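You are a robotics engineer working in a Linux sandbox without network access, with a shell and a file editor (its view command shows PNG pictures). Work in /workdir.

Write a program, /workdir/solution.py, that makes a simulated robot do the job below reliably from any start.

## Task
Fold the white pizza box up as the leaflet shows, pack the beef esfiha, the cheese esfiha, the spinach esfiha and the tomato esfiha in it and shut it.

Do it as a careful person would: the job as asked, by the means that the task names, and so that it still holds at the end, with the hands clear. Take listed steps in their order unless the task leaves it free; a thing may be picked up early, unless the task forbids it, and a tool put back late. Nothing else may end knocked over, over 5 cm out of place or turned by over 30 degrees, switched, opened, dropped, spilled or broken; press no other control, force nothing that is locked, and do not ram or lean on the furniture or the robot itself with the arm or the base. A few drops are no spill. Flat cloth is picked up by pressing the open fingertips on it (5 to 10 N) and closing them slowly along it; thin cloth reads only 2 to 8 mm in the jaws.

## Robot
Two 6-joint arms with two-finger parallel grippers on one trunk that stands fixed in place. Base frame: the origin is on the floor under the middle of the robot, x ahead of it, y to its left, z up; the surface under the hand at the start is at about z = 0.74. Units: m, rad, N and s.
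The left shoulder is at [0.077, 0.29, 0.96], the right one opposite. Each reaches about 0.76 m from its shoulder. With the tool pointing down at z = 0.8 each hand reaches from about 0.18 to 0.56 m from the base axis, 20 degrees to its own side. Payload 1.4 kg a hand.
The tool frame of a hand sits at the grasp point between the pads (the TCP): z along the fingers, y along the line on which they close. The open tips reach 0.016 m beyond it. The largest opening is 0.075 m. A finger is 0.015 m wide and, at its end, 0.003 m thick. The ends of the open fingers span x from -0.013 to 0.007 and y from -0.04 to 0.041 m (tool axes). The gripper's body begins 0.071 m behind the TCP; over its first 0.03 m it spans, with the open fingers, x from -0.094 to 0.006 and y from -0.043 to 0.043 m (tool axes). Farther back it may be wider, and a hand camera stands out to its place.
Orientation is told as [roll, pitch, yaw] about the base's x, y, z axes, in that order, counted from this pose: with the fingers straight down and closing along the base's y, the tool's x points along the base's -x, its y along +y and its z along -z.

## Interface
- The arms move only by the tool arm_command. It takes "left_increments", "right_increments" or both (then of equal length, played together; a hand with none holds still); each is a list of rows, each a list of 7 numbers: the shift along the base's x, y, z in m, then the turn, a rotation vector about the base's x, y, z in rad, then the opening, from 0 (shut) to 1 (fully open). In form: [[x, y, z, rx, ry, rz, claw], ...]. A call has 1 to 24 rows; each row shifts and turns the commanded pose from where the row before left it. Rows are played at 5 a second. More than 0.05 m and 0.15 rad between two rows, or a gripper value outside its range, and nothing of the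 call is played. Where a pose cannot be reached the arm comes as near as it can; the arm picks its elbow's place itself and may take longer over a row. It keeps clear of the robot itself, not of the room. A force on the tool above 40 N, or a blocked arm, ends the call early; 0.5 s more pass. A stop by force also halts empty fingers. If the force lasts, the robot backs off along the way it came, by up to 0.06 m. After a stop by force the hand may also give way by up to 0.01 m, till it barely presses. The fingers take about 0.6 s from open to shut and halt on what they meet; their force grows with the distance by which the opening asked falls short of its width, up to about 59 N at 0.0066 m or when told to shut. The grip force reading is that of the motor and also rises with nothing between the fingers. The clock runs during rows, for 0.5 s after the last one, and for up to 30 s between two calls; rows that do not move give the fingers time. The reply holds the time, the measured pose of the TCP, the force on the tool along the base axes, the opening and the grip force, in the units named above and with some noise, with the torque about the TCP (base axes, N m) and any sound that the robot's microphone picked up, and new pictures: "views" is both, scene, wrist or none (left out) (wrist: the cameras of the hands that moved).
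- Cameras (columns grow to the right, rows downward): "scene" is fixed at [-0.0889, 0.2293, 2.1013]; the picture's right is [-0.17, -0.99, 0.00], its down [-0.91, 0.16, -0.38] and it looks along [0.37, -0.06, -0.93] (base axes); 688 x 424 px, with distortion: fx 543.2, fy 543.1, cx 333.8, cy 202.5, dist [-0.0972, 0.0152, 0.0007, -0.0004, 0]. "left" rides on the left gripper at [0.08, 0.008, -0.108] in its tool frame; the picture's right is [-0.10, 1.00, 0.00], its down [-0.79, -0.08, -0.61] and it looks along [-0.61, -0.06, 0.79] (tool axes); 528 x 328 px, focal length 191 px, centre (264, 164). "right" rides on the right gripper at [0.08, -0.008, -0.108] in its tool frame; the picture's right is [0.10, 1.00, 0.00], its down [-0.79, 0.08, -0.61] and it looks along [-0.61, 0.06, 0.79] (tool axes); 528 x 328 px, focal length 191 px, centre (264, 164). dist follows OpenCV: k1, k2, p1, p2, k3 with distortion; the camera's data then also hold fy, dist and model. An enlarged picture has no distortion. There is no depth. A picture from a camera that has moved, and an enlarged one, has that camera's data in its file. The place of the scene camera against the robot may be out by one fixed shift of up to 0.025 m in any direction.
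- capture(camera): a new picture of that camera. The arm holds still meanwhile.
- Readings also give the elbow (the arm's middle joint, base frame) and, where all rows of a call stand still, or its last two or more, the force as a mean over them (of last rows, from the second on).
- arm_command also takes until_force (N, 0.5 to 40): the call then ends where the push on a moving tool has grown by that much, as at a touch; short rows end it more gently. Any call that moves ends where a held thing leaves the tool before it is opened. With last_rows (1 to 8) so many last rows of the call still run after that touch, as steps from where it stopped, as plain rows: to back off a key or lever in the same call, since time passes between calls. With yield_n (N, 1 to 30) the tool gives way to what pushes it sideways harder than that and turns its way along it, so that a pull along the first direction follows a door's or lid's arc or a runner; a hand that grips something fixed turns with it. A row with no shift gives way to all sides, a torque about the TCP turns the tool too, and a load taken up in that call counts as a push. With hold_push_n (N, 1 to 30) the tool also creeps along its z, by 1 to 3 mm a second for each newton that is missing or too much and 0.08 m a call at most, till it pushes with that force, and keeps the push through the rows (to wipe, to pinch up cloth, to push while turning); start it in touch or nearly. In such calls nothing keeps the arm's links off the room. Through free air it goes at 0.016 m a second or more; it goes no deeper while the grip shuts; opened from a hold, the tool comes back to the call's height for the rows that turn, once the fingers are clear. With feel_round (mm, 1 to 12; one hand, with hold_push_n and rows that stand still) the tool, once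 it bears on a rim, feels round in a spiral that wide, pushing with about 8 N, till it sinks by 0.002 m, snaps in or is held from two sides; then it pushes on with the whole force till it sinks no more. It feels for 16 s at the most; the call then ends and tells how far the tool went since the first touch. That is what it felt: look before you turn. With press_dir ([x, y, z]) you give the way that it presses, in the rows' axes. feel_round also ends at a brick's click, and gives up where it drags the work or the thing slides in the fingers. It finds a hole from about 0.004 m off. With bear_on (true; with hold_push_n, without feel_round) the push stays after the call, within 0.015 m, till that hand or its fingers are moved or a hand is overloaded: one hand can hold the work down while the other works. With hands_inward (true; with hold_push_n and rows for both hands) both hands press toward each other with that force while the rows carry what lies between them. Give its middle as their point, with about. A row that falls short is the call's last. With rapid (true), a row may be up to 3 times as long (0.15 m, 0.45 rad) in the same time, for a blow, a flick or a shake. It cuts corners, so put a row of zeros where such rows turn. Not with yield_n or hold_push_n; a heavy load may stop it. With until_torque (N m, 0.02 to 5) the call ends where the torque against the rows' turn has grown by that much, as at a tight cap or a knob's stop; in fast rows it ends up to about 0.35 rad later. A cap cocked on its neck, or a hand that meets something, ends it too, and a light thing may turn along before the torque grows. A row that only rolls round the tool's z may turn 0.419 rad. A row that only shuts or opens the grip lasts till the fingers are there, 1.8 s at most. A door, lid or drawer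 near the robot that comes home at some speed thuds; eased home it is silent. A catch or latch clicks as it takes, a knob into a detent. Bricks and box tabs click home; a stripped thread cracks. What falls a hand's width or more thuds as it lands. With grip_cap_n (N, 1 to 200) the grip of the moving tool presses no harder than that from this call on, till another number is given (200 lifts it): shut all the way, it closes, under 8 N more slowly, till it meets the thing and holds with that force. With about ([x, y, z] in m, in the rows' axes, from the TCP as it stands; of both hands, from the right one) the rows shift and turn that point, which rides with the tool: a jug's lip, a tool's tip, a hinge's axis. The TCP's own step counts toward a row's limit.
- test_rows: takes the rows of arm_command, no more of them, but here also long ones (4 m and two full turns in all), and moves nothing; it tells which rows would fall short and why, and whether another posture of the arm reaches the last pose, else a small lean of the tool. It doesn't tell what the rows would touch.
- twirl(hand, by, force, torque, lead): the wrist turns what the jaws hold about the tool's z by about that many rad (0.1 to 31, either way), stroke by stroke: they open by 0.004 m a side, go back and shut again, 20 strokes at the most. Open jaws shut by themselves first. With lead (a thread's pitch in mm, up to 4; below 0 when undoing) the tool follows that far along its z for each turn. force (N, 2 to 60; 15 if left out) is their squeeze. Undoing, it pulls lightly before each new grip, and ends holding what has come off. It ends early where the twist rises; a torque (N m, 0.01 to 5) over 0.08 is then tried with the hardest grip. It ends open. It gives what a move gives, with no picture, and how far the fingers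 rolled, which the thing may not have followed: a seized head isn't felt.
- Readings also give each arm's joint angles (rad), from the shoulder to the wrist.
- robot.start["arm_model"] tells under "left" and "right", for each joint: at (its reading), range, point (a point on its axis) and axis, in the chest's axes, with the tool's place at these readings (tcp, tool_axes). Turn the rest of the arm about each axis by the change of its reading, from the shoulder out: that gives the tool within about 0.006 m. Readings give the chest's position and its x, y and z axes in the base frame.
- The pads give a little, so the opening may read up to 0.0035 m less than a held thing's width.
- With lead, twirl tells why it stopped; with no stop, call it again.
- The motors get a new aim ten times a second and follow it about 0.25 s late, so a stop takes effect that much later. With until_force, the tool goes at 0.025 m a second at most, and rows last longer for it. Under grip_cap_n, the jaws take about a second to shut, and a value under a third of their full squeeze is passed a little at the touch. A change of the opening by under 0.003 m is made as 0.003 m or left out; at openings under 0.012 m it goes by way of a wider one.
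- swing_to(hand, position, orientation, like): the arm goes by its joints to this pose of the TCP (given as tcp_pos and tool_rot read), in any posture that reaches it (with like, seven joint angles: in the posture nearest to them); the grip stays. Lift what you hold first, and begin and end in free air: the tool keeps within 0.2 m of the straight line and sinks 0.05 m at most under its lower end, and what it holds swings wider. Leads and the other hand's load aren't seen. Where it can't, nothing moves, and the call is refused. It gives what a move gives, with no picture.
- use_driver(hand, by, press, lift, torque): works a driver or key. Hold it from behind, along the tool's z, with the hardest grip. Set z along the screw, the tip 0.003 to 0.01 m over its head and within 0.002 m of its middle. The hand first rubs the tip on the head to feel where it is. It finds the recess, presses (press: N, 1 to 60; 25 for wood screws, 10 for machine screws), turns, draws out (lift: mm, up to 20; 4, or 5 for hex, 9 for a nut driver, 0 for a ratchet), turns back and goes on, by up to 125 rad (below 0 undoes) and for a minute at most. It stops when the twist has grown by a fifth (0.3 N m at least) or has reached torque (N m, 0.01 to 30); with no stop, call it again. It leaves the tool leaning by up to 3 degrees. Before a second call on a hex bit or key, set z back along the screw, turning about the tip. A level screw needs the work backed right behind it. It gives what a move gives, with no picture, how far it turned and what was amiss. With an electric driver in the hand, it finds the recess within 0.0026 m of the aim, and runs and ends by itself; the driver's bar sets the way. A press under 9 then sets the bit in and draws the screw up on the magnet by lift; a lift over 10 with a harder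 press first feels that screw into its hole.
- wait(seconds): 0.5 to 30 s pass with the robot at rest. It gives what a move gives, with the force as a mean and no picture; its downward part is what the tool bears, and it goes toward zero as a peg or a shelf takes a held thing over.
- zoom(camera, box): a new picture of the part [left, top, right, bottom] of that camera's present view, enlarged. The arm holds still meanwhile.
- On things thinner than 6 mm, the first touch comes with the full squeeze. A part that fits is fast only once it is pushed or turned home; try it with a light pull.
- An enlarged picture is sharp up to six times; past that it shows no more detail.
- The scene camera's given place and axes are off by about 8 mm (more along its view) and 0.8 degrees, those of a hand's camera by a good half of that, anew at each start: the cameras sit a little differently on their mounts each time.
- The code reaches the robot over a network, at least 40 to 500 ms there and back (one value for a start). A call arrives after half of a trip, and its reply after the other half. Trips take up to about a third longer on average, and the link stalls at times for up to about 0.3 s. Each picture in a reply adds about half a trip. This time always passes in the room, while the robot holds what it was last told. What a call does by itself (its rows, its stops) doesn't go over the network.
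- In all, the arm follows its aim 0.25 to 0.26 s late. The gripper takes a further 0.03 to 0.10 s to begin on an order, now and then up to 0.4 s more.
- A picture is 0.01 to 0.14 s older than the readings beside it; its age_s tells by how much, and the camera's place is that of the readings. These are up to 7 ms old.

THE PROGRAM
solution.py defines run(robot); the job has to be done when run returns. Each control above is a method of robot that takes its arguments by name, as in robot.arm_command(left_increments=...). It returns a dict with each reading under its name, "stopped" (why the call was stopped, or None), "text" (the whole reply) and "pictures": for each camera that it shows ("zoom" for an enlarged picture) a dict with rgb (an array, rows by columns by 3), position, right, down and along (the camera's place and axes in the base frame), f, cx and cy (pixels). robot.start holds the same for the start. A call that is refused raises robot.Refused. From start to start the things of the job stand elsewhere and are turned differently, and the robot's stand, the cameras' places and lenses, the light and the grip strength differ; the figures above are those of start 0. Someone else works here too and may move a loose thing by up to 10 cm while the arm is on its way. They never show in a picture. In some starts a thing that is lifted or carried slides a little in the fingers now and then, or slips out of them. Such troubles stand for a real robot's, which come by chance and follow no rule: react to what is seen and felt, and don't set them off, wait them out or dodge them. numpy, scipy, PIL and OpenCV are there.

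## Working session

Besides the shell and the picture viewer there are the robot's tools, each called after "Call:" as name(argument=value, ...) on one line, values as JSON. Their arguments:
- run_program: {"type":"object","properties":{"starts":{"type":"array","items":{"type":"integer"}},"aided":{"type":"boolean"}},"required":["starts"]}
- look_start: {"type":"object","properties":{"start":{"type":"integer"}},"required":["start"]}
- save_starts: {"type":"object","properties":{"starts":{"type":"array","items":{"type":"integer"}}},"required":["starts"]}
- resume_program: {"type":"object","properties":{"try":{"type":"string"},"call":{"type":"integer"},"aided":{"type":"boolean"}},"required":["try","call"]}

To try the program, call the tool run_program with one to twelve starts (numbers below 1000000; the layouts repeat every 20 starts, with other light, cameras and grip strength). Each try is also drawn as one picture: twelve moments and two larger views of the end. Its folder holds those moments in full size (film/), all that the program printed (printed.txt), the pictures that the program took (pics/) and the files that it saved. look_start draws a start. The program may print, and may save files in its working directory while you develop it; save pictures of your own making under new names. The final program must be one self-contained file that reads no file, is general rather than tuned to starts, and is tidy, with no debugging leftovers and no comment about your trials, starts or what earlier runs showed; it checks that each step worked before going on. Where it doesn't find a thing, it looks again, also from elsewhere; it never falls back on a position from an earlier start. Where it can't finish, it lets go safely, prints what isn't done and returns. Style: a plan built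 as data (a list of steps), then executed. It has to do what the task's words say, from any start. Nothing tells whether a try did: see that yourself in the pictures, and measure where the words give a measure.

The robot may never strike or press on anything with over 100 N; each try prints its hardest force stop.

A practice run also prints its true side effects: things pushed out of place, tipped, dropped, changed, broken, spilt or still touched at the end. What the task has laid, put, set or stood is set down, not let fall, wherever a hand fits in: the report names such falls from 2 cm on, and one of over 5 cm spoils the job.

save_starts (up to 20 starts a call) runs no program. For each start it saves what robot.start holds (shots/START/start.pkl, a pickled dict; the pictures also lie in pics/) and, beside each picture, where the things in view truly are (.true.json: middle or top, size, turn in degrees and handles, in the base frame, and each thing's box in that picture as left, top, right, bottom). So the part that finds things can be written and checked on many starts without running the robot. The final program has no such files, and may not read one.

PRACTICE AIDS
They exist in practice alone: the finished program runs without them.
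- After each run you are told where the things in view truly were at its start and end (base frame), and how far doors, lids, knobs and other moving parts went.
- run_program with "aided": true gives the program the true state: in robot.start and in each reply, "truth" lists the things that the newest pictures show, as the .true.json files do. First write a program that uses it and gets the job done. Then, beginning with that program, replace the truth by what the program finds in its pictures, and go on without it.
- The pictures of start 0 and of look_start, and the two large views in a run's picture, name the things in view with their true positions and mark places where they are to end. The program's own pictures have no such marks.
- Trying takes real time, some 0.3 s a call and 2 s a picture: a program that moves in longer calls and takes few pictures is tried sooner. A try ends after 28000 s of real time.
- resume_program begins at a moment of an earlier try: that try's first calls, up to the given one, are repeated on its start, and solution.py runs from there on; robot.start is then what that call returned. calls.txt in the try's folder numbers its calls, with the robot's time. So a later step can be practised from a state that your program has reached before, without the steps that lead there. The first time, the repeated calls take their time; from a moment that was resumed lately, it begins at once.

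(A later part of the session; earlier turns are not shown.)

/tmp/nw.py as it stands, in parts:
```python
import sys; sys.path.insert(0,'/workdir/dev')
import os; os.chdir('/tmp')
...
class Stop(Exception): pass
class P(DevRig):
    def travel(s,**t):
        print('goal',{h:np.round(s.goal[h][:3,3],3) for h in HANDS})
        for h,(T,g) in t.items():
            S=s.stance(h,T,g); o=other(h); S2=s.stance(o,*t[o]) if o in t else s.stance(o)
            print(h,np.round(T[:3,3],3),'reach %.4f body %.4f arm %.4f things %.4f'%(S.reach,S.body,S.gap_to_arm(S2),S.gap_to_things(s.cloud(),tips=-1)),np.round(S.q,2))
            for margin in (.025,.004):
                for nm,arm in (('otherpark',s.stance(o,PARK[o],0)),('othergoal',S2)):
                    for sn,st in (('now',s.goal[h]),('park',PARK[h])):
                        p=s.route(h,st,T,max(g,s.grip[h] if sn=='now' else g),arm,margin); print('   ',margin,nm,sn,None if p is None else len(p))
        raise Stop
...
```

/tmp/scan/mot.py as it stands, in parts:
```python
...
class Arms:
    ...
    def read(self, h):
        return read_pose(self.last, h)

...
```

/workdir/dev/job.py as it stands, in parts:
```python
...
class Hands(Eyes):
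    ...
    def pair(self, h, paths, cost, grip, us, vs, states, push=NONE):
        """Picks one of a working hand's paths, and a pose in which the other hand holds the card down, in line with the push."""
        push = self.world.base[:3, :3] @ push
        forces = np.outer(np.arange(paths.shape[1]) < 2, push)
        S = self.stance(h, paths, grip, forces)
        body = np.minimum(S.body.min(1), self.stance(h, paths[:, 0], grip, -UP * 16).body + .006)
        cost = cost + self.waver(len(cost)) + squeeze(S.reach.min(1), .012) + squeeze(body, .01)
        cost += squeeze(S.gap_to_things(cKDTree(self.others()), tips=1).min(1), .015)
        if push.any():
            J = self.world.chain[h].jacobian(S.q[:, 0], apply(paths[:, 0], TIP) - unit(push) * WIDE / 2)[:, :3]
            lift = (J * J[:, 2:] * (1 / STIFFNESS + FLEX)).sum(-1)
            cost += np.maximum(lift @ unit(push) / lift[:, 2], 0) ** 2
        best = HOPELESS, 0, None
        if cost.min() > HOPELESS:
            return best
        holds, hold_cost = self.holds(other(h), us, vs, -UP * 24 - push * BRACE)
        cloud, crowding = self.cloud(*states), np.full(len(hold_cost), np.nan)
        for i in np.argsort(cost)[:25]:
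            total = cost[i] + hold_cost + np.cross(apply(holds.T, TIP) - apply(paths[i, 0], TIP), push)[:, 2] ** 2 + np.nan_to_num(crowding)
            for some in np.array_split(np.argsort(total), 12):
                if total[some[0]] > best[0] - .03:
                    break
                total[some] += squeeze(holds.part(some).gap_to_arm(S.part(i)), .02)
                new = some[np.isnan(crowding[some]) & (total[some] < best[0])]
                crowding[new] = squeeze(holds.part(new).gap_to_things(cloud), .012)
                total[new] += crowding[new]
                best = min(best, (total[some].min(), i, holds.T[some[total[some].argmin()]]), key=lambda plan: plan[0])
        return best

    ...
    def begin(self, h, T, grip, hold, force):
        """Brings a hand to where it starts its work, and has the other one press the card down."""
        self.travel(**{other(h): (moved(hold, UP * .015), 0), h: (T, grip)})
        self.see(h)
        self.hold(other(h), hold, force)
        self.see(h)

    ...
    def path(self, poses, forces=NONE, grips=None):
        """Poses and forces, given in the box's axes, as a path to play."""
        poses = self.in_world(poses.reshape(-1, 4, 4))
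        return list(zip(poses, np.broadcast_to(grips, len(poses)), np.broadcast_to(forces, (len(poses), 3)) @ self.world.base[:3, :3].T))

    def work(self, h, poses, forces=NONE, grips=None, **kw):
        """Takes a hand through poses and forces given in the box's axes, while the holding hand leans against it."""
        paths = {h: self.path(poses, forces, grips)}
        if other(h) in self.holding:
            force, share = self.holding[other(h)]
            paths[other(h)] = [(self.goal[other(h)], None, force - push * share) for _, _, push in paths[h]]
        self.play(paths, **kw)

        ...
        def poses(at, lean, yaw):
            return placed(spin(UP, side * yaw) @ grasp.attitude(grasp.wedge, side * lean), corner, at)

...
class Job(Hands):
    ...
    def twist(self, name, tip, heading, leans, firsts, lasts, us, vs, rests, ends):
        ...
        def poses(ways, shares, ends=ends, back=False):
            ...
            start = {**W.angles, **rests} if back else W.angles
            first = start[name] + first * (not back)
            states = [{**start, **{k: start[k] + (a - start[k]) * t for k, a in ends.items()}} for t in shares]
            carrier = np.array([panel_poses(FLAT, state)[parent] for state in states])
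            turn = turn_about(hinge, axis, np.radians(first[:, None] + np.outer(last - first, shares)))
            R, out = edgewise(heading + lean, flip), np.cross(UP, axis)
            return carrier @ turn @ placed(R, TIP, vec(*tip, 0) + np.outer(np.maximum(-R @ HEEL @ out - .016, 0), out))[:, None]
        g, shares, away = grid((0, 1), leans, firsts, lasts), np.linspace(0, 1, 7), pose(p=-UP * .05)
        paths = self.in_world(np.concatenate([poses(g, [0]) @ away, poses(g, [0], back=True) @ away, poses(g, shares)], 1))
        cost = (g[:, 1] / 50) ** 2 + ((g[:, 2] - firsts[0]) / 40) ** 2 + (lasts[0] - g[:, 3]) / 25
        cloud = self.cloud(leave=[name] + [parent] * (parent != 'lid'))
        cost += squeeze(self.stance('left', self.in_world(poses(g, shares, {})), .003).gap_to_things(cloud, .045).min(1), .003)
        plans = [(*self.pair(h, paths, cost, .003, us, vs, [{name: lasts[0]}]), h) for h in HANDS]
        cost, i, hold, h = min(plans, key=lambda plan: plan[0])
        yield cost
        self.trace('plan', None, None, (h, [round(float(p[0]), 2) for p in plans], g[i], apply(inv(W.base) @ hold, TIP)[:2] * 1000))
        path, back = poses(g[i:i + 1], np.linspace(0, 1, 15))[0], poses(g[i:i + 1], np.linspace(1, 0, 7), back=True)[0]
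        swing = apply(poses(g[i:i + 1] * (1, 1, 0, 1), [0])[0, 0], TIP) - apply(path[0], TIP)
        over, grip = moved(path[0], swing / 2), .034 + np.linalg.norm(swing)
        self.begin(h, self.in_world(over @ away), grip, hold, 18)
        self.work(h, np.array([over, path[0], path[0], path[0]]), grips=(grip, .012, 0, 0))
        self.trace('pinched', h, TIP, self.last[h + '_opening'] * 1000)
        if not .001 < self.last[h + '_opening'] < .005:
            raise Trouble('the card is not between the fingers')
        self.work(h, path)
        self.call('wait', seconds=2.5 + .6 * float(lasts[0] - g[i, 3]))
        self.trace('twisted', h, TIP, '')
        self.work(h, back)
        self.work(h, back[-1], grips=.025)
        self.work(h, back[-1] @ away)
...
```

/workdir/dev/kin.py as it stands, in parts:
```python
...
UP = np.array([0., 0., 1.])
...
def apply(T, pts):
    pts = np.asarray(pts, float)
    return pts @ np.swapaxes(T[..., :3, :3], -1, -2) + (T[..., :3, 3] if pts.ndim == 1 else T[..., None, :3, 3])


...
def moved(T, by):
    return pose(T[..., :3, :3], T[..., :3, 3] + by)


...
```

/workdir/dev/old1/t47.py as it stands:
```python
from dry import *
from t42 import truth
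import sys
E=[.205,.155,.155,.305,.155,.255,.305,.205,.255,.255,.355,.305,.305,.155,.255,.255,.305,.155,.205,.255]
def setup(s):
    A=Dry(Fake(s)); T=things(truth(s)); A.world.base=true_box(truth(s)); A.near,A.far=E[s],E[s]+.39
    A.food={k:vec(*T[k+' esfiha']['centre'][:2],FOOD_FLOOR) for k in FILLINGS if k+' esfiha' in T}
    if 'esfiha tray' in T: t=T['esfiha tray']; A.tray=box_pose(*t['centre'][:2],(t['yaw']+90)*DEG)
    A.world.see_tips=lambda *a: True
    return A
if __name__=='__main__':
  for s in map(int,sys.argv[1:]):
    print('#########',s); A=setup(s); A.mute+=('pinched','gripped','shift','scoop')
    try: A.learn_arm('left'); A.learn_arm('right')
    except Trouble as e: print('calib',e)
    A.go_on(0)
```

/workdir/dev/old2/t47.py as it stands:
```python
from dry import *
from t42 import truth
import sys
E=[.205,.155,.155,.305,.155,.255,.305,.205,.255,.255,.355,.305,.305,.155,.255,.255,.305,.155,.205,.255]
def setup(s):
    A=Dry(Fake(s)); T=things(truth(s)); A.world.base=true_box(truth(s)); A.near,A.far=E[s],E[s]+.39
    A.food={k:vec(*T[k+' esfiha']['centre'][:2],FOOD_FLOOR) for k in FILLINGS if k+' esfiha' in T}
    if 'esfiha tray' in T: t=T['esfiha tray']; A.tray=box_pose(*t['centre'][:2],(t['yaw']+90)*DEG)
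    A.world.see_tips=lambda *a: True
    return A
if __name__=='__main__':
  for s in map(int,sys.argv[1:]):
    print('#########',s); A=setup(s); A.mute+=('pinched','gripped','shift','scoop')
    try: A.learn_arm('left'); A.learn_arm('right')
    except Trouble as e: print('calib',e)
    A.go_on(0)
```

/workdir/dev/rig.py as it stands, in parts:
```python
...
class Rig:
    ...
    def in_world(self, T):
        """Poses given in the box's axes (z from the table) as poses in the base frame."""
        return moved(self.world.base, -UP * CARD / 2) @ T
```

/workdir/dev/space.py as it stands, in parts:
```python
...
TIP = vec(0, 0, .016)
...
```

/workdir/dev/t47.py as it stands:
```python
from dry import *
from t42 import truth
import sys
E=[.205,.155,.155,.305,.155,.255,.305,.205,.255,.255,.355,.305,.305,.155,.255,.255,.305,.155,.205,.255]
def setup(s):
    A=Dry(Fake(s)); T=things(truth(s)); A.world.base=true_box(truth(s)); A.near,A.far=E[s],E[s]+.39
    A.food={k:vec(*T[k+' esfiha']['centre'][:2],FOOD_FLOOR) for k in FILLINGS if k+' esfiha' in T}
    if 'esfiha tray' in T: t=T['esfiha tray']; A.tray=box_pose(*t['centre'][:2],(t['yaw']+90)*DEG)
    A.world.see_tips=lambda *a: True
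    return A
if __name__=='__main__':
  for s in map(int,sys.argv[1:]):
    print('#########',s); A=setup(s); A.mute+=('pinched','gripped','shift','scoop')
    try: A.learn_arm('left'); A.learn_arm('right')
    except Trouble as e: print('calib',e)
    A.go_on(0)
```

```bash
cd /workdir/dev; mkdir -p old6; cp kin.py model.py vis.py world.py space.py find.py rig.py eyes.py job.py steps.py main.py old6/; cat > /tmp/e.py <<'E'
import sys; sys.path.insert(0,'/workdir/dev')
s=open('job.py').read()
def sub(a,b):
    global s
    assert s.count(a)==1,(s.count(a),a); s=s.replace(a,b)
sub("""        forces = np.outer(np.arange(paths.shape[1]) < 2, push)
""","""        paths = np.concatenate([paths, moved(paths[:, :1], UP * .022 * push.any())], 1)
        forces = np.outer(np.arange(paths.shape[1]) < 2, push)
""")
sub("""        paths = self.in_world(np.concatenate([poses(g, [0]) @ away, poses(g, [0], back=True) @ away, poses(g, shares)], 1))
""","""        swing = apply(poses(g * (1, 1, 0, 1), [0]), TIP) - apply(poses(g, [0]), TIP)
        overs = moved(poses(g, [0]), swing / 2)
        paths = self.in_world(np.concatenate([overs @ away, poses(g, [0], back=True) @ away, overs, poses(g, shares)], 1))
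""")
sub("""        swing = apply(poses(g[i:i + 1] * (1, 1, 0, 1), [0])[0, 0], TIP) - apply(path[0], TIP)
        over, grip = moved(path[0], swing / 2), .034 + np.linalg.norm(swing)
        self.begin(h, self.in_world(over @ away), grip, hold, 18)
        self.work(h, np.array([over, path[0], path[0], path[0]]), grips=(grip, .012, 0, 0))
""","""        grip = .034 + np.linalg.norm(swing[i])
        self.begin(h, paths[i, 0], grip, hold, 18)
        self.work(h, np.array([overs[i, 0], path[0], path[0], path[0]]), grips=(grip, .012, 0, 0))
""")
open('job.py','w').write(s)
E
python3 /tmp/e.py; grep -n "def moved" -A6 kin.py; sed -i 's/^class P(DevRig):/class P(DevRig):\n    loud=True/' /tmp/nw.py; python3 /tmp/nw.py 2>&1 | grep -v "^    " | tail -50
```

```text
70:def moved(T, by):
71-    return pose(T[..., :3, :3], T[..., :3, 3] + by)
72-
73-
74-def placed(R, point, at):
75-    """The tool pose that puts a point of the hand at a place."""
76-    return pose(R, at - (R @ np.asarray(point)[..., None])[..., 0])
188 plan ('left', [11.81, 30.0], array([  0.,   0.,  20., 164.]), array([ -50.202, -177.041])) 
goal {'left': array([0.381, 0.213, 0.94 ]), 'right': array([ 0.27, -0.42,  0.96])}
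right [ 0.352 -0.04   0.773] reach 0.0165 body 0.0616 arm 0.0734 things 0.0151 [ 0.81  0.45  2.34 -0.06  1.52 -1.94]
left [0.507 0.006 0.834] reach -0.0081 body 0.2789 arm 0.0734 things 0.0300 [0.5  1.35 0.24 1.6  1.54 2.01]
150 plan ('right', [3.97, 1.91], array([-25.,   0.,  27., -15.]), array([10.338, 27.707])) 
goal {'left': array([0.277, 0.159, 0.91 ]), 'right': array([ 0.27, -0.42,  0.96])}
left [0.412 0.176 0.774] reach 0.1092 body 0.1311 arm 0.0221 things 0.0182 [ 0.2   0.63  1.89  0.43  1.2  -0.21]
right [0.282 0.116 0.806] reach 0.0602 body 0.0180 arm 0.0221 things 0.0300 [ 1.26  0.95  1.22  0.82  2.02 -0.35]
```

```bash
cd /workdir/dev; cat dryall.sh; (time ./dryall.sh 4 7 12 0) 2>&1 | tail -30 | cut -c1-200
```

```text
#!/bin/bash
cd /workdir/dev; export OMP_NUM_THREADS=1 OPENBLAS_NUM_THREADS=1
echo "$@" | tr ' ' '\n' | xargs -P2 -I{} sh -c 'timeout 400 python3 t47.py {} > /tmp/dry{}.txt 2>&1'
for s in "$@"; do echo -n "$s: "; python3 - $s <<'P'
import sys,re
t=open(f'/tmp/dry{sys.argv[1]}.txt').read(); out=[]
for b in t.split('== ')[1:]:
    L=b.split('\n'); name=re.sub(r'fold in the |raise the |pack the | esfiha| wall| over the ears| and the lid| the','',' '.join(L[0].split()[:-1]))
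    plans=[l for l in L if ' plan ' in l]; slid=len(plans)>1 and 'pack' not in L[0]
    c=re.search(r"plan \((?:'\w+', \[([^\]]*)\]|([\d.]+))",plans[-1]) if plans else None
    c=min(float(x) for x in (c[1] or c[2]).split(',')) if c else None
    if slid or (c or 0)>1.7 or 'While' in b: out.append(name+(' >' if slid else ' ')+('%.1f'%c if c is not None else '')+(' !'+re.search(r'While.*: (.*)',b)[1] if 'While' in b else ''))
print('; '.join(out),'END' if '== end' in t else t[-200:])
P
done
4: near side 5.3 >1.1; far back ear 1.9 >0.5; roll front 1.9 >0.9; far wing 13.4 >0.5; near wing 30.0 >2.4 END
7: far wing 30.0 >0.9; near wing 2.3 2.3 END
12: near side 2.6 >1.6; near wing 14.7 >2.8; far wing 2.2 >0.6 END
0: roll front 9.8 >0.5; near wing 2.6 >1.4 END

real	3m19.003s
user	6m27.066s
sys	0m3.341s
```

```bash
cd /workdir/dev; cat final.py | head -50; python3 final.py; cp ../solution.py final_097.py; python3 -m pyflakes ../solution.py 2>&1 | head; grep -n "trace\|truth\|pickle\|open(" ../solution.py | head
```

```text
import re, ast, sys
HEAD = '''"""Folds a flat pizza box as its leaflet shows, packs four esfihas in it and shuts it.

The plan is the list PLAN near the end. A model of the die-cut card is fitted to the pictures of the hands' cameras,
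which gives the box's place, the angle of every fold and the errors of the soft arms. Each step makes room for itself,
is carried out, and is checked in a new picture; one that has not worked is tried again in another way.
Lengths are in m and angles of folds in degrees, unless told otherwise.
"""
'''
PARTS = [('kin', 'Poses and arms'), ('model', 'The shapes of the card and the hands'), ('vis', 'Fitting the card to pictures'),
         ('world', 'What is believed of the arms and the box'), ('space', 'Room for the arms'), ('find', 'Finding the other things'),
         ('rig', 'Moving'), ('eyes', 'Looking'), ('job', 'Working the card'), ('steps', 'The plan'), ('main', None)]
out = HEAD
for name, title in PARTS:
    s = open(f'/workdir/dev/{name}.py').read()
    s = re.sub(r'^from (kin|vis|model|job|world|rig|space|find|eyes|steps) import \*\n+', '', s, flags=re.M)
    s = re.sub(r'^ *self\.trace\(.*\n', '', s, flags=re.M)
    s = s.replace('\n    def trace(self, *a):\n        pass\n', '')
    if name == 'kin':
        i = s.index('DEG =')
        out, s = out + s[:i].rstrip() + '\n', s[i:]
    out += '\n\n' + (f'# ---- {title} ----\n\n' if title else '') + s.strip('\n') + '\n'
assert 'trace' not in out
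open('/tmp/unwrapped.py','w').write(out)
from wrap import wrap
out = wrap(out)
open('/workdir/solution.py' if len(sys.argv) < 2 else sys.argv[1], 'w').write(out)
tree = ast.parse(out)
for f in ast.walk(tree):
    if isinstance(f, ast.FunctionDef):
        st = {n.id for n in ast.walk(f) if isinstance(n, ast.Name) and isinstance(n.ctx, ast.Store)} | {a.arg for a in f.args.args}
        ld = {n.id for n in ast.walk(f) if isinstance(n, ast.Name) and isinstance(n.ctx, ast.Load)}
        if st - ld - {'_', 'self'}: print('unused in', f.name, st - ld - {'_', 'self'})
words = re.findall(r'\w+', out)
names = {n.name for n in ast.walk(tree) if isinstance(n, (ast.FunctionDef, ast.ClassDef))} | {n.id for s in tree.body if isinstance(s, ast.Assign) for n in ast.walk(s) if isinstance(n, ast.Name) and isinstance(n.ctx, ast.Store)}
names |= {a.asname or a.name for n in tree.body if isinstance(n, (ast.Import, ast.ImportFrom)) for a in n.names}
names |= {n.attr for n in ast.walk(tree) if isinstance(n, ast.Attribute) and isinstance(n.ctx, ast.Store)}
print('used once', [n for n in names if words.count(n) < 2])
L = out.split('\n'); print(len(L), 'lines;', {w: sum(len(l) > w for l in L) for w in (120, 130, 140, 150, 160)})
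used once ['run']
1958 lines; {120: 79, 130: 0, 140: 0, 150: 0, 160: 0}
python3.13: No module named pyflakes
```

Call:
run_program(starts=[500,501,502,503,504,505,506,507,508,509,510,511])

```text
start 500: the program ran to its end; ended at 1349 s after 632 calls; force stops 0; side effects: none; picture: runs/097_start500/film.png
truly, at the start (base frame, m): white pizza box middle [0.376, 0.246, 0.741], turned 3.0 degrees; beef esfiha middle [0.319, -0.226, 0.752], turned -78.0 degrees; white pizza box inside top [0.376, 0.248, 0.743], turned 3.0 degrees; cheese esfiha middle [0.374, -0.156, 0.752], turned -8.0 degrees; spinach esfiha middle [0.452, -0.197, 0.752], turned 62.0 degrees; tomato esfiha middle [0.506, -0.127, 0.752], turned 132.0 degrees; esfiha tray middle [0.413, -0.177, 0.744], turned -78.0 degrees; white pizza box left front ear middle [0.266, 0.119, 0.741], turned to -0.0 degrees (shut 90.0, open 0.0); white pizza box wall top middle [0.382, 0.098, 0.741], turned to -0.0 degrees (shut 90.0, open 0.0); white pizza box inner wall middle [0.384, 0.071, 0.741], turned to 0.0 degrees (shut 90.0, open 0.0); white pizza box front wall middle [0.381, 0.126, 0.741], turned to -0.0 degrees (shut 90.0, open 0.0); white pizza box left side middle [0.26, 0.241, 0.741], turned to 0.0 degrees (shut 90.0, open 0.0); white pizza box right front ear middle [0.497, 0.129, 0.741], turned to -0.0 degrees (shut 90.0, open 0.0); white pizza box left back ear middle [0.255, 0.361, 0.741], turned to 0.0 degrees (shut 90.0, open 0.0); white pizza box right side middle [0.491, 0.251, 0.741], turned to 0.0 degrees (shut 90.0, open 0.0); pizza box leaflet middle [0.69, -0.003, 0.873], turned -89.0 degrees
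truly, at the end (base frame, m): white pizza box middle [0.374, 0.057, 0.741], turned -7.0 degrees; white pizza box left lid wing middle [0.288, 0.072, 0.767], turned to 90.3 degrees (shut 90.0, open 0.0); white pizza box back wall middle [0.386, 0.154, 0.766], turned to 88.1 degrees (shut 90.0, open 0.0); white pizza box left side middle [0.283, 0.068, 0.766], turned to 89.5 degrees (shut 90.0, open 0.0); white pizza box lid middle [0.375, 0.063, 0.786], turned to 93.9 degrees (shut 90.0, open 0.0); white pizza box right back ear middle [0.45, 0.141, 0.766], turned to 90.3 degrees (shut 90.0, open 0.0); white pizza box wall top middle [0.363, -0.036, 0.79], turned to 79.3 degrees (shut 90.0, open 0.0); white pizza box right lid wing middle [0.461, 0.05, 0.767], turned to 91.5 degrees (shut 90.0, open 0.0); white pizza box inner wall middle [0.363, -0.032, 0.767], turned to 99.7 degrees (shut 90.0, open 0.0); white pizza box right side middle [0.465, 0.045, 0.766], turned to 89.5 degrees (shut 90.0, open 0.0); white pizza box front wall middle [0.362, -0.039, 0.766], turned to 89.5 degrees (shut 90.0, open 0.0); white pizza box right front ear middle [0.425, -0.044, 0.766], turned to 89.6 degrees (shut 90.0, open 0.0); esfiha tray middle [0.413, -0.177, 0.744], turned -78.0 degrees
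truly, parts that move: white pizza box left front ear turns from 90 (shut) to 0 (open) degrees: -0 at the start, -27.9 to 159.9 on the way, 89.6 at the end; white pizza box wall top turns from 90 (shut) to 0 (open) degrees: -0 at the start, -0.3 to 97.7 on the way, 79.3 at the end; white pizza box inner wall turns from 90 (shut) to 0 (open) degrees: 0 at the start, 0 to 108.3 on the way, 99.7 at the end; white pizza box front wall turns from 90 (shut) to 0 (open) degrees: -0 at the start, -1.7 to 90.8 on the way, 89.5 at the end; white pizza box left side turns from 90 (shut) to 0 (open) degrees: 0 at the start, 0 to 146.7 on the way, 89.5 at the end; white pizza box right front ear turns from 90 (shut) to 0 (open) degrees: -0 at the start, -27.9 to 155.6 on the way, 89.6 at the end; white pizza box left back ear turns from 90 (shut) to 0 (open) degrees: 0 at the start, -27.9 to 160.1 on the way, 90 at the end; white pizza box right side turns from 90 (shut) to 0 (open) degrees: 0 at the start, 0 to 146.6 on the way, 89.5 at the end
The box is folded, packed and shut.

start 501: the program ran to its end; ended at 1385 s after 688 calls; force stops 0; side effects: none; picture: runs/097_start501/film.png
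truly, at the start (base frame, m): white pizza box middle [0.283, 0.127, 0.741], turned 0.0 degrees; beef esfiha middle [0.278, -0.182, 0.752], turned -150.0 degrees; white pizza box inside top [0.283, 0.129, 0.743], turned 0.0 degrees; cheese esfiha middle [0.36, -0.213, 0.752], turned -80.0 degrees; spinach esfiha middle [0.345, -0.3, 0.752], turned -10.0 degrees; tomato esfiha middle [0.427, -0.331, 0.752], turned 60.0 degrees; white pizza box front wall middle [0.283, 0.007, 0.741], turned to -0.0 degrees (shut 90.0, open 0.0); white pizza box wall top middle [0.282, -0.021, 0.741], turned to -0.0 degrees (shut 90.0, open 0.0); white pizza box inner wall middle [0.282, -0.048, 0.741], turned to 0.0 degrees (shut 90.0, open 0.0); white pizza box left front ear middle [0.167, 0.005, 0.741], turned to -0.0 degrees (shut 90.0, open 0.0); white pizza box right front ear middle [0.398, 0.004, 0.741], turned to -0.0 degrees (shut 90.0, open 0.0); white pizza box left side middle [0.167, 0.128, 0.741], turned to 0.0 degrees (shut 90.0, open 0.0); white pizza box right side middle [0.399, 0.127, 0.741], turned to 0.0 degrees (shut 90.0, open 0.0); esfiha tray middle [0.352, -0.257, 0.744], turned -150.0 degrees; white pizza box back wall middle [0.284, 0.248, 0.741], turned to -0.0 degrees (shut 90.0, open 0.0); white pizza box left back ear middle [0.168, 0.248, 0.741], turned to 0.0 degrees (shut 90.0, open 0.0)
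truly, at the end (base frame, m): white pizza box middle [0.381, 0.044, 0.741], turned 5.0 degrees; white pizza box inside top [0.381, 0.046, 0.743], turned 5.0 degrees; white pizza box left back ear middle [0.308, 0.131, 0.766], turned to 90.1 degrees (shut 90.0, open 0.0); white pizza box back wall middle [0.373, 0.141, 0.766], turned to 88.5 degrees (shut 90.0, open 0.0); white pizza box left lid wing middle [0.295, 0.04, 0.767], turned to 91.1 degrees (shut 90.0, open 0.0); white pizza box left side middle [0.29, 0.036, 0.766], turned to 89.5 degrees (shut 90.0, open 0.0); white pizza box lid middle [0.381, 0.05, 0.786], turned to 93.5 degrees (shut 90.0, open 0.0); white pizza box right back ear middle [0.437, 0.142, 0.766], turned to 90.6 degrees (shut 90.0, open 0.0); esfiha tray middle [0.352, -0.257, 0.744], turned -150.0 degrees; white pizza box wall top middle [0.39, -0.049, 0.79], turned to 79.8 degrees (shut 90.0, open 0.0); white pizza box right side middle [0.473, 0.052, 0.766], turned to 89.5 degrees (shut 90.0, open 0.0); white pizza box lid flap middle [0.389, -0.041, 0.763], turned to 86.5 degrees (shut 90.0, open 0.0); white pizza box inner wall middle [0.389, -0.045, 0.767], turned to 99.2 degrees (shut 90.0, open 0.0); white pizza box front wall middle [0.39, -0.052, 0.766], turned to 89.5 degrees (shut 90.0, open 0.0); white pizza box right front ear middle [0.452, -0.043, 0.766], turned to 89.6 degrees (shut 90.0, open 0.0)
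truly, parts that move: white pizza box front wall turns from 90 (shut) to 0 (open) degrees: -0 at the start, -1.1 to 90.6 on the way, 89.5 at the end; white pizza box wall top turns from 90 (shut) to 0 (open) degrees: -0 at the start, -0.4 to 97.4 on the way, 79.8 at the end; white pizza box inner wall turns from 90 (shut) to 0 (open) degrees: 0 at the start, 0 to 109.3 on the way, 99.2 at the end; white pizza box left front ear turns from 90 (shut) to 0 (open) degrees: -0 at the start, -28.1 to 159.6 on the way, 89.6 at the end; white pizza box right front ear turns from 90 (shut) to 0 (open) degrees: -0 at the start, -28 to 156.9 on the way, 89.6 at the end; white pizza box left side turns from 90 (shut) to 0 (open) degrees: 0 at the start, 0 to 146.8 on the way, 89.5 at the end; white pizza box right side turns from 90 (shut) to 0 (open) degrees: 0 at the start, 0 to 146.8 on the way, 89.5 at the end; white pizza box back wall turns from 90 (shut) to 0 (open) degrees: -0 at the start, -1.8 to 90.5 on the way, 88.5 at the end
The box is folded, packed and shut.

start 502: the program ran to its end; ended at 1264 s after 654 calls; force stops 0; side effects: none; picture: runs/097_start502/film.png
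truly, at the start (base frame, m): white pizza box middle [0.276, 0.16, 0.741], turned 9.0 degrees; beef esfiha middle [0.431, -0.145, 0.752], turned 109.0 degrees; white pizza box inside top [0.276, 0.161, 0.743], turned 9.0 degrees; cheese esfiha middle [0.385, -0.22, 0.752], turned 179.0 degrees; spinach esfiha middle [0.302, -0.19, 0.752], turned -111.0 degrees; tomato esfiha middle [0.256, -0.265, 0.752], turned -41.0 degrees; white pizza box front wall middle [0.296, 0.041, 0.741], turned to -0.0 degrees (shut 90.0, open 0.0); white pizza box wall top middle [0.3, 0.014, 0.741], turned to -0.0 degrees (shut 90.0, open 0.0); white pizza box inner wall middle [0.305, -0.013, 0.741], turned to 0.0 degrees (shut 90.0, open 0.0); white pizza box left front ear middle [0.182, 0.02, 0.741], turned to -0.0 degrees (shut 90.0, open 0.0); white pizza box right front ear middle [0.41, 0.058, 0.741], turned to -0.0 degrees (shut 90.0, open 0.0); esfiha tray middle [0.344, -0.205, 0.744], turned 109.0 degrees; white pizza box left side middle [0.162, 0.141, 0.741], turned to 0.0 degrees (shut 90.0, open 0.0); white pizza box right side middle [0.39, 0.179, 0.741], turned to 0.0 degrees (shut 90.0, open 0.0); white pizza box back wall middle [0.256, 0.279, 0.741], turned to -0.0 degrees (shut 90.0, open 0.0); white pizza box right back ear middle [0.37, 0.297, 0.741], turned to 0.0 degrees (shut 90.0, open 0.0)
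truly, at the end (base frame, m): white pizza box middle [0.356, 0.058, 0.741], turned -6.0 degrees; white pizza box inside top [0.356, 0.06, 0.743], turned -6.0 degrees; white pizza box back wall middle [0.367, 0.154, 0.766], turned to 89.9 degrees (shut 90.0, open 0.0); white pizza box left lid wing middle [0.27, 0.07, 0.767], turned to 89.5 degrees (shut 90.0, open 0.0); white pizza box left side middle [0.265, 0.068, 0.766], turned to 89.4 degrees (shut 90.0, open 0.0); white pizza box lid middle [0.357, 0.063, 0.786], turned to 92.2 degrees (shut 90.0, open 0.0); white pizza box right back ear middle [0.431, 0.142, 0.766], turned to 92.3 degrees (shut 90.0, open 0.0); white pizza box wall top middle [0.346, -0.035, 0.79], turned to 80.9 degrees (shut 90.0, open 0.0); white pizza box inner wall middle [0.346, -0.031, 0.767], turned to 98.1 degrees (shut 90.0, open 0.0); white pizza box right side middle [0.447, 0.048, 0.766], turned to 89.5 degrees (shut 90.0, open 0.0); white pizza box lid flap middle [0.347, -0.028, 0.763], turned to 88.1 degrees (shut 90.0, open 0.0); white pizza box front wall middle [0.345, -0.038, 0.766], turned to 89.5 degrees (shut 90.0, open 0.0); esfiha tray middle [0.343, -0.205, 0.744], turned 109.0 degrees; white pizza box right front ear middle [0.408, -0.042, 0.766], turned to 89.6 degrees (shut 90.0, open 0.0)
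truly, parts that move: white pizza box front wall turns from 90 (shut) to 0 (open) degrees: -0 at the start, -2.5 to 90.7 on the way, 89.5 at the end; white pizza box wall top turns from 90 (shut) to 0 (open) degrees: -0 at the start, -0.3 to 97.1 on the way, 80.9 at the end; white pizza box inner wall turns from 90 (shut) to 0 (open) degrees: 0 at the start, 0 to 109.6 on the way, 98.1 at the end; white pizza box left front ear turns from 90 (shut) to 0 (open) degrees: -0 at the start, -31.4 to 159.8 on the way, 89.6 at the end; white pizza box right front ear turns from 90 (shut) to 0 (open) degrees: -0 at the start, -27.9 to 156.3 on the way, 89.6 at the end; white pizza box left side turns from 90 (shut) to 0 (open) degrees: 0 at the start, 0 to 147.5 on the way, 89.4 at the end; white pizza box right side turns from 90 (shut) to 0 (open) degrees: 0 at the start, 0 to 146.5 on the way, 89.5 at the end; white pizza box back wall turns from 90 (shut) to 0 (open) degrees: -0 at the start, -0.4 to 90.5 on the way, 89.9 at the end
The box is folded, packed and shut.

start 503: the program ran to its end; ended at 1241 s after 650 calls; force stops 0; side effects: none; picture: runs/097_start503/film.png
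truly, at the start (base frame, m): white pizza box middle [0.475, 0.131, 0.741], turned -1.0 degrees; beef esfiha middle [0.599, -0.154, 0.752], turned 107.0 degrees; white pizza box inside top [0.475, 0.133, 0.743], turned -1.0 degrees; cheese esfiha middle [0.55, -0.227, 0.752], turned 177.0 degrees; spinach esfiha middle [0.469, -0.193, 0.752], turned -113.0 degrees; tomato esfiha middle [0.42, -0.266, 0.752], turned -43.0 degrees; white pizza box left side middle [0.359, 0.133, 0.741], turned to 0.0 degrees (shut 90.0, open 0.0); white pizza box left front ear middle [0.357, 0.011, 0.741], turned to -0.0 degrees (shut 90.0, open 0.0); white pizza box left back ear middle [0.362, 0.254, 0.741], turned to 0.0 degrees (shut 90.0, open 0.0); esfiha tray middle [0.51, -0.21, 0.744], turned 107.0 degrees; white pizza box inner wall middle [0.471, -0.044, 0.741], turned to 0.0 degrees (shut 90.0, open 0.0); white pizza box front wall middle [0.472, 0.01, 0.741], turned to -0.0 degrees (shut 90.0, open 0.0); white pizza box wall top middle [0.472, -0.017, 0.741], turned to -0.0 degrees (shut 90.0, open 0.0); white pizza box back wall middle [0.478, 0.252, 0.741], turned to -0.0 degrees (shut 90.0, open 0.0); white pizza box left lid wing middle [0.374, 0.373, 0.741], turned to 0.0 degrees (shut 90.0, open 0.0); white pizza box right side middle [0.591, 0.128, 0.741], turned to 0.0 degrees (shut 90.0, open 0.0)
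truly, at the end (base frame, m): white pizza box middle [0.361, 0.09, 0.741], turned -2.0 degrees; white pizza box inside top [0.361, 0.092, 0.743], turned -2.0 degrees; white pizza box left back ear middle [0.301, 0.186, 0.766], turned to 89.6 degrees (shut 90.0, open 0.0); white pizza box back wall middle [0.365, 0.187, 0.766], turned to 87.6 degrees (shut 90.0, open 0.0); white pizza box left lid wing middle [0.275, 0.098, 0.769], turned to 91.6 degrees (shut 90.0, open 0.0); white pizza box lid middle [0.361, 0.097, 0.788], turned to 93.6 degrees (shut 90.0, open 0.0); white pizza box left side middle [0.27, 0.094, 0.766], turned to 89.7 degrees (shut 90.0, open 0.0); white pizza box right back ear middle [0.43, 0.18, 0.766], turned to 89.8 degrees (shut 90.0, open 0.0); white pizza box right lid wing middle [0.447, 0.09, 0.769], turned to 92.3 degrees (shut 90.0, open 0.0); white pizza box wall top middle [0.357, -0.004, 0.79], turned to 79.3 degrees (shut 90.0, open 0.0); white pizza box right side middle [0.453, 0.086, 0.766], turned to 89.5 degrees (shut 90.0, open 0.0); white pizza box inner wall middle [0.357, 0.0, 0.767], turned to 99.7 degrees (shut 90.0, open 0.0); white pizza box front wall middle [0.357, -0.007, 0.766], turned to 89.5 degrees (shut 90.0, open 0.0); white pizza box right front ear middle [0.42, -0.006, 0.766], turned to 89.6 degrees (shut 90.0, open 0.0); esfiha tray middle [0.51, -0.21, 0.744], turned 107.0 degrees
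truly, parts that move: white pizza box left side turns from 90 (shut) to 0 (open) degrees: 0 at the start, 0 to 146.1 on the way, 89.7 at the end; white pizza box left front ear turns from 90 (shut) to 0 (open) degrees: -0 at the start, -27.8 to 157.6 on the way, 89.6 at the end; white pizza box left back ear turns from 90 (shut) to 0 (open) degrees: 0 at the start, -27.8 to 162.9 on the way, 89.6 at the end; white pizza box inner wall turns from 90 (shut) to 0 (open) degrees: 0 at the start, 0 to 109.7 on the way, 99.7 at the end; white pizza box front wall turns from 90 (shut) to 0 (open) degrees: -0 at the start, -0.6 to 90.6 on the way, 89.5 at the end; white pizza box wall top turns from 90 (shut) to 0 (open) degrees: -0 at the start, -0.4 to 97.2 on the way, 79.3 at the end; white pizza box back wall turns from 90 (shut) to 0 (open) degrees: -0 at the start, -0.4 to 90.5 on the way, 87.6 at the end; white pizza box left lid wing turns from 90 (shut) to 0 (open) degrees: 0 at the start, 0 to 165 on the way, 91.6 at the end
The box is folded, packed and shut.

start 504: the program ran to its end; ended at 1491 s after 680 calls; force stops 0; side effects: none; picture: runs/097_start504/film.png
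truly, at the start (base frame, m): white pizza box middle [0.304, 0.214, 0.741], turned -24.0 degrees; beef esfiha middle [0.242, -0.148, 0.752], turned -86.0 degrees; white pizza box inside top [0.305, 0.216, 0.743], turned -24.0 degrees; cheese esfiha middle [0.305, -0.087, 0.752], turned -16.0 degrees; spinach esfiha middle [0.377, -0.138, 0.752], turned 54.0 degrees; tomato esfiha middle [0.441, -0.077, 0.752], turned 124.0 degrees; esfiha tray middle [0.341, -0.113, 0.744], turned -86.0 degrees; white pizza box front wall middle [0.255, 0.104, 0.741], turned to -0.0 degrees (shut 90.0, open 0.0); white pizza box wall top middle [0.244, 0.079, 0.741], turned to -0.0 degrees (shut 90.0, open 0.0); white pizza box right side middle [0.41, 0.167, 0.741], turned to 0.0 degrees (shut 90.0, open 0.0); white pizza box right front ear middle [0.359, 0.055, 0.741], turned to -0.0 degrees (shut 90.0, open 0.0); white pizza box inner wall middle [0.233, 0.054, 0.741], turned to 0.0 degrees (shut 90.0, open 0.0); white pizza box left side middle [0.198, 0.261, 0.741], turned to 0.0 degrees (shut 90.0, open 0.0); white pizza box back wall middle [0.353, 0.325, 0.741], turned to -0.0 degrees (shut 90.0, open 0.0); white pizza box right back ear middle [0.458, 0.277, 0.741], turned to 0.0 degrees (shut 90.0, open 0.0); white pizza box left back ear middle [0.248, 0.371, 0.741], turned to 0.0 degrees (shut 90.0, open 0.0)
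truly, at the end (base frame, m): white pizza box middle [0.361, 0.11, 0.741], turned -1.0 degrees; white pizza box left back ear middle [0.298, 0.205, 0.766], turned to 89.5 degrees (shut 90.0, open 0.0); white pizza box back wall middle [0.363, 0.208, 0.766], turned to 88.6 degrees (shut 90.0, open 0.0); white pizza box left lid wing middle [0.274, 0.115, 0.767], turned to 90.5 degrees (shut 90.0, open 0.0); white pizza box left side middle [0.269, 0.112, 0.766], turned to 89.5 degrees (shut 90.0, open 0.0); white pizza box lid middle [0.361, 0.117, 0.786], turned to 93.5 degrees (shut 90.0, open 0.0); white pizza box wall top middle [0.36, 0.017, 0.79], turned to 79.8 degrees (shut 90.0, open 0.0); white pizza box left front ear middle [0.297, 0.018, 0.766], turned to 89.6 degrees (shut 90.0, open 0.0); white pizza box right side middle [0.453, 0.109, 0.766], turned to 89.5 degrees (shut 90.0, open 0.0); white pizza box inner wall middle [0.36, 0.021, 0.767], turned to 99.2 degrees (shut 90.0, open 0.0); white pizza box front wall middle [0.36, 0.014, 0.766], turned to 89.5 degrees (shut 90.0, open 0.0); esfiha tray middle [0.337, -0.115, 0.744], turned -85.0 degrees
truly, parts that move: white pizza box front wall turns from 90 (shut) to 0 (open) degrees: -0 at the start, -1.4 to 90.6 on the way, 89.5 at the end; white pizza box wall top turns from 90 (shut) to 0 (open) degrees: -0 at the start, -0.2 to 96.9 on the way, 79.8 at the end; white pizza box right side turns from 90 (shut) to 0 (open) degrees: 0 at the start, 0 to 146.9 on the way, 89.5 at the end; white pizza box right front ear turns from 90 (shut) to 0 (open) degrees: -0 at the start, -28.3 to 154.3 on the way, 89.6 at the end; white pizza box inner wall turns from 90 (shut) to 0 (open) degrees: 0 at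 the start, 0 to 109 on the way, 99.2 at the end; white pizza box left side turns from 90 (shut) to 0 (open) degrees: 0 at the start, 0 to 146.5 on the way, 89.5 at the end; white pizza box back wall turns from 90 (shut) to 0 (open) degrees: -0 at the start, -0.8 to 90.5 on the way, 88.6 at the end; white pizza box right back ear turns from 90 (shut) to 0 (open) degrees: 0 at the start, -28.3 to 159 on the way, 91 at the end
The box is folded, packed and shut.

start 505: the program ran to its end; ended at 1287 s after 658 calls; force stops 0; side effects: none; picture: runs/097_start505/film.png
truly, at the start (base frame, m): white pizza box middle [0.507, 0.164, 0.741], turned -1.0 degrees; beef esfiha middle [0.556, -0.124, 0.752], turned 78.0 degrees; white pizza box inside top [0.507, 0.166, 0.743], turned -1.0 degrees; cheese esfiha middle [0.478, -0.165, 0.752], turned 148.0 degrees; spinach esfiha middle [0.423, -0.096, 0.752], turned -142.0 degrees; tomato esfiha middle [0.345, -0.137, 0.752], turned -72.0 degrees; white pizza box left side middle [0.391, 0.166, 0.741], turned to 0.0 degrees (shut 90.0, open 0.0); white pizza box left front ear middle [0.389, 0.044, 0.741], turned to -0.0 degrees (shut 90.0, open 0.0); esfiha tray middle [0.451, -0.131, 0.744], turned 78.0 degrees; white pizza box left back ear middle [0.394, 0.286, 0.741], turned to 0.0 degrees (shut 90.0, open 0.0); white pizza box front wall middle [0.505, 0.043, 0.741], turned to -0.0 degrees (shut 90.0, open 0.0); white pizza box wall top middle [0.504, 0.016, 0.741], turned to -0.0 degrees (shut 90.0, open 0.0); white pizza box inner wall middle [0.503, -0.011, 0.741], turned to 0.0 degrees (shut 90.0, open 0.0); white pizza box back wall middle [0.509, 0.285, 0.741], turned to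 -0.0 degrees (shut 90.0, open 0.0); white pizza box left lid wing middle [0.406, 0.405, 0.741], turned to 0.0 degrees (shut 90.0, open 0.0); white pizza box right side middle [0.623, 0.161, 0.741], turned to 0.0 degrees (shut 90.0, open 0.0)
truly, at the end (base frame, m): white pizza box middle [0.367, 0.105, 0.741], turned -3.0 degrees; white pizza box left back ear middle [0.307, 0.201, 0.766], turned to 89.5 degrees (shut 90.0, open 0.0); white pizza box back wall middle [0.372, 0.202, 0.766], turned to 88.4 degrees (shut 90.0, open 0.0); white pizza box left lid wing middle [0.28, 0.113, 0.767], turned to 89.9 degrees (shut 90.0, open 0.0); white pizza box left side middle [0.275, 0.109, 0.766], turned to 89.5 degrees (shut 90.0, open 0.0); white pizza box lid middle [0.367, 0.111, 0.786], turned to 93.6 degrees (shut 90.0, open 0.0); white pizza box right back ear middle [0.436, 0.195, 0.766], turned to 89.5 degrees (shut 90.0, open 0.0); white pizza box right lid wing middle [0.453, 0.105, 0.767], turned to 91.8 degrees (shut 90.0, open 0.0); white pizza box wall top middle [0.362, 0.012, 0.79], turned to 79.1 degrees (shut 90.0, open 0.0); white pizza box right side middle [0.459, 0.101, 0.766], turned to 89.5 degrees (shut 90.0, open 0.0); white pizza box lid flap middle [0.363, 0.02, 0.763], turned to 86.3 degrees (shut 90.0, open 0.0); white pizza box inner wall middle [0.363, 0.015, 0.767], turned to 99.9 degrees (shut 90.0, open 0.0); white pizza box front wall middle [0.362, 0.008, 0.766], turned to 89.5 degrees (shut 90.0, open 0.0); white pizza box right front ear middle [0.425, 0.009, 0.766], turned to 89.6 degrees (shut 90.0, open 0.0); esfiha tray middle [0.451, -0.131, 0.744], turned 78.0 degrees
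truly, parts that move: white pizza box left side turns from 90 (shut) to 0 (open) degrees: 0 at the start, 0 to 146.4 on the way, 89.5 at the end; white pizza box left front ear turns from 90 (shut) to 0 (open) degrees: -0 at the start, -27.9 to 158.3 on the way, 89.6 at the end; white pizza box left back ear turns from 90 (shut) to 0 (open) degrees: 0 at the start, -27.9 to 163.4 on the way, 89.5 at the end; white pizza box front wall turns from 90 (shut) to 0 (open) degrees: -0 at the start, -2.1 to 90.6 on the way, 89.5 at the end; white pizza box wall top turns from 90 (shut) to 0 (open) degrees: -0 at the start, -0.3 to 97.5 on the way, 79.1 at the end; white pizza box inner wall turns from 90 (shut) to 0 (open) degrees: 0 at the start, 0 to 109.4 on the way, 99.9 at the end; white pizza box back wall turns from 90 (shut) to 0 (open) degrees: -0 at the start, -1.5 to 90.5 on the way, 88.4 at the end; white pizza box left lid wing turns from 90 (shut) to 0 (open) degrees: 0 at the start, 0 to 161.8 on the way, 89.9 at the end
The box is folded, packed and shut.

start 506: the program ran to its end; ended at 1329 s after 685 calls; force stops 1, the hardest at 40 N; side effects: none; picture: runs/097_start506/film.png
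truly, at the start (base frame, m): white pizza box middle [0.512, 0.13, 0.741], turned 9.0 degrees; beef esfiha middle [0.42, -0.204, 0.752], turned -97.0 degrees; white pizza box inside top [0.512, 0.131, 0.743], turned 9.0 degrees; cheese esfiha middle [0.495, -0.157, 0.752], turned -27.0 degrees; spinach esfiha middle [0.555, -0.221, 0.752], turned 43.0 degrees; tomato esfiha middle [0.63, -0.174, 0.752], turned 113.0 degrees; white pizza box left side middle [0.398, 0.112, 0.741], turned to 0.0 degrees (shut 90.0, open 0.0); white pizza box left back ear middle [0.379, 0.23, 0.741], turned to 0.0 degrees (shut 90.0, open 0.0); white pizza box left front ear middle [0.417, -0.009, 0.741], turned to -0.0 degrees (shut 90.0, open 0.0); esfiha tray middle [0.525, -0.189, 0.744], turned -97.0 degrees; white pizza box back wall middle [0.493, 0.249, 0.741], turned to -0.0 degrees (shut 90.0, open 0.0); white pizza box left lid wing middle [0.37, 0.35, 0.741], turned to 0.0 degrees (shut 90.0, open 0.0); white pizza box front wall middle [0.531, 0.01, 0.741], turned to -0.0 degrees (shut 90.0, open 0.0); white pizza box wall top middle [0.535, -0.017, 0.741], turned to -0.0 degrees (shut 90.0, open 0.0); white pizza box inner wall middle [0.539, -0.043, 0.741], turned to 0.0 degrees (shut 90.0, open 0.0); white pizza box lid middle [0.475, 0.363, 0.741], turned to 0.0 degrees (shut 90.0, open 0.0)
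truly, at the end (base frame, m): white pizza box middle [0.354, 0.099, 0.741], turned 1.0 degrees; white pizza box inside top [0.354, 0.101, 0.743], turned 1.0 degrees; white pizza box left back ear middle [0.288, 0.191, 0.766], turned to 89.5 degrees (shut 90.0, open 0.0); white pizza box back wall middle [0.353, 0.196, 0.766], turned to 89.3 degrees (shut 90.0, open 0.0); white pizza box left lid wing middle [0.268, 0.101, 0.767], turned to 91.2 degrees (shut 90.0, open 0.0); white pizza box left side middle [0.262, 0.098, 0.766], turned to 89.4 degrees (shut 90.0, open 0.0); white pizza box lid middle [0.354, 0.104, 0.786], turned to 92.8 degrees (shut 90.0, open 0.0); white pizza box right back ear middle [0.418, 0.192, 0.766], turned to 91.6 degrees (shut 90.0, open 0.0); white pizza box right lid wing middle [0.44, 0.103, 0.767], turned to 94.3 degrees (shut 90.0, open 0.0); white pizza box wall top middle [0.355, 0.005, 0.79], turned to 79.9 degrees (shut 90.0, open 0.0); white pizza box right side middle [0.446, 0.1, 0.766], turned to 89.5 degrees (shut 90.0, open 0.0); white pizza box inner wall middle [0.355, 0.009, 0.767], turned to 99.1 degrees (shut 90.0, open 0.0); white pizza box front wall middle [0.355, 0.002, 0.766], turned to 89.5 degrees (shut 90.0, open 0.0); white pizza box right front ear middle [0.418, 0.006, 0.766], turned to 89.6 degrees (shut 90.0, open 0.0); esfiha tray middle [0.525, -0.189, 0.744], turned -97.0 degrees
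truly, parts that move: white pizza box left side turns from 90 (shut) to 0 (open) degrees: 0 at the start, 0 to 144.8 on the way, 89.4 at the end; white pizza box left back ear turns from 90 (shut) to 0 (open) degrees: 0 at the start, -23.9 to 162.7 on the way, 89.5 at the end; white pizza box left front ear turns from 90 (shut) to 0 (open) degrees: -0 at the start, -24 to 157.2 on the way, 89.6 at the end; white pizza box back wall turns from 90 (shut) to 0 (open) degrees: -0 at the start, -0.8 to 90.5 on the way, 89.3 at the end; white pizza box left lid wing turns from 90 (shut) to 0 (open) degrees: 0 at the start, 0 to 164.8 on the way, 91.2 at the end; white pizza box front wall turns from 90 (shut) to 0 (open) degrees: -0 at the start, -1.8 to 90.6 on the way, 89.5 at the end; white pizza box wall top turns from 90 (shut) to 0 (open) degrees: -0 at the start, -0.3 to 97.5 on the way, 79.9 at the end; white pizza box inner wall turns from 90 (shut) to 0 (open) degrees: 0 at the start, 0 to 109.8 on the way, 99.1 at the end
While trying to fold in the near wing: stopped in row 8 (right hand): the force on the tool passed its limit at 40 N (the readings are from after the stop); the commanded pose is now the measured one.
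The box is folded, packed and shut.

start 507: the program ran to its end; ended at 1235 s after 641 calls; force stops 0; side effects: none; picture: runs/097_start507/film.png
truly, at the start (base frame, m): white pizza box middle [0.377, 0.209, 0.741], turned -1.0 degrees; beef esfiha middle [0.501, -0.133, 0.752], turned 68.0 degrees; white pizza box inside top [0.377, 0.211, 0.743], turned -1.0 degrees; cheese esfiha middle [0.417, -0.159, 0.752], turned 138.0 degrees; spinach esfiha middle [0.376, -0.081, 0.752], turned -152.0 degrees; tomato esfiha middle [0.291, -0.107, 0.752], turned -82.0 degrees; white pizza box left side middle [0.261, 0.211, 0.741], turned to 0.0 degrees (shut 90.0, open 0.0); esfiha tray middle [0.396, -0.12, 0.744], turned 68.0 degrees; white pizza box back wall middle [0.379, 0.33, 0.741], turned to -0.0 degrees (shut 90.0, open 0.0); white pizza box front wall middle [0.375, 0.088, 0.741], turned to -0.0 degrees (shut 90.0, open 0.0); white pizza box inner wall middle [0.374, 0.034, 0.741], turned to 0.0 degrees (shut 90.0, open 0.0); white pizza box left back ear middle [0.264, 0.332, 0.741], turned to 0.0 degrees (shut 90.0, open 0.0); white pizza box left front ear middle [0.259, 0.089, 0.741], turned to -0.0 degrees (shut 90.0, open 0.0); white pizza box wall top middle [0.374, 0.061, 0.741], turned to -0.0 degrees (shut 90.0, open 0.0); white pizza box right side middle [0.493, 0.207, 0.741], turned to 0.0 degrees (shut 90.0, open 0.0); white pizza box right back ear middle [0.495, 0.327, 0.741], turned to 0.0 degrees (shut 90.0, open 0.0)
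truly, at the end (base frame, m): white pizza box middle [0.329, 0.125, 0.741], turned -9.0 degrees; white pizza box inside top [0.33, 0.127, 0.743], turned -9.0 degrees; white pizza box left lid wing middle [0.244, 0.144, 0.767], turned to 88.4 degrees (shut 90.0, open 0.0); white pizza box left side middle [0.239, 0.14, 0.766], turned to 89.6 degrees (shut 90.0, open 0.0); white pizza box lid middle [0.33, 0.132, 0.786], turned to 94.6 degrees (shut 90.0, open 0.0); white pizza box back wall middle [0.345, 0.221, 0.766], turned to 87.5 degrees (shut 90.0, open 0.0); white pizza box right back ear middle [0.408, 0.207, 0.766], turned to 89.4 degrees (shut 90.0, open 0.0); white pizza box wall top middle [0.314, 0.033, 0.79], turned to 79.6 degrees (shut 90.0, open 0.0); white pizza box right lid wing middle [0.415, 0.116, 0.767], turned to 93.1 degrees (shut 90.0, open 0.0); white pizza box inner wall middle [0.315, 0.037, 0.767], turned to 99.4 degrees (shut 90.0, open 0.0); white pizza box lid flap middle [0.315, 0.041, 0.763], turned to 85.2 degrees (shut 90.0, open 0.0); white pizza box front wall middle [0.314, 0.03, 0.766], turned to 89.5 degrees (shut 90.0, open 0.0); white pizza box right side middle [0.42, 0.11, 0.766], turned to 89.6 degrees (shut 90.0, open 0.0); white pizza box right front ear middle [0.376, 0.023, 0.766], turned to 89.6 degrees (shut 90.0, open 0.0); esfiha tray middle [0.396, -0.12, 0.744], turned 68.0 degrees
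truly, parts that move: white pizza box left side turns from 90 (shut) to 0 (open) degrees: 0 at the start, 0 to 146.8 on the way, 89.6 at the end; white pizza box back wall turns from 90 (shut) to 0 (open) degrees: -0 at the start, -1.9 to 90.5 on the way, 87.5 at the end; white pizza box front wall turns from 90 (shut) to 0 (open) degrees: -0 at the start, -2.7 to 90.7 on the way, 89.5 at the end; white pizza box inner wall turns from 90 (shut) to 0 (open) degrees: 0 at the start, 0 to 108.5 on the way, 99.4 at the end; white pizza box left back ear turns from 90 (shut) to 0 (open) degrees: 0 at the start, -28 to 163.2 on the way, 89.5 at the end; white pizza box left front ear turns from 90 (shut) to 0 (open) degrees: -0 at the start, -28.1 to 160.5 on the way, 89.6 at the end; white pizza box wall top turns from 90 (shut) to 0 (open) degrees: -0 at the start, -0.3 to 97.3 on the way, 79.6 at the end; white pizza box right side turns from 90 (shut) to 0 (open) degrees: 0 at the start, 0 to 145.1 on the way, 89.6 at the end
The box is folded, packed and shut.

start 508: the program ran to its end; ended at 1279 s after 645 calls; force stops 0; side effects: none; picture: runs/097_start508/film.png
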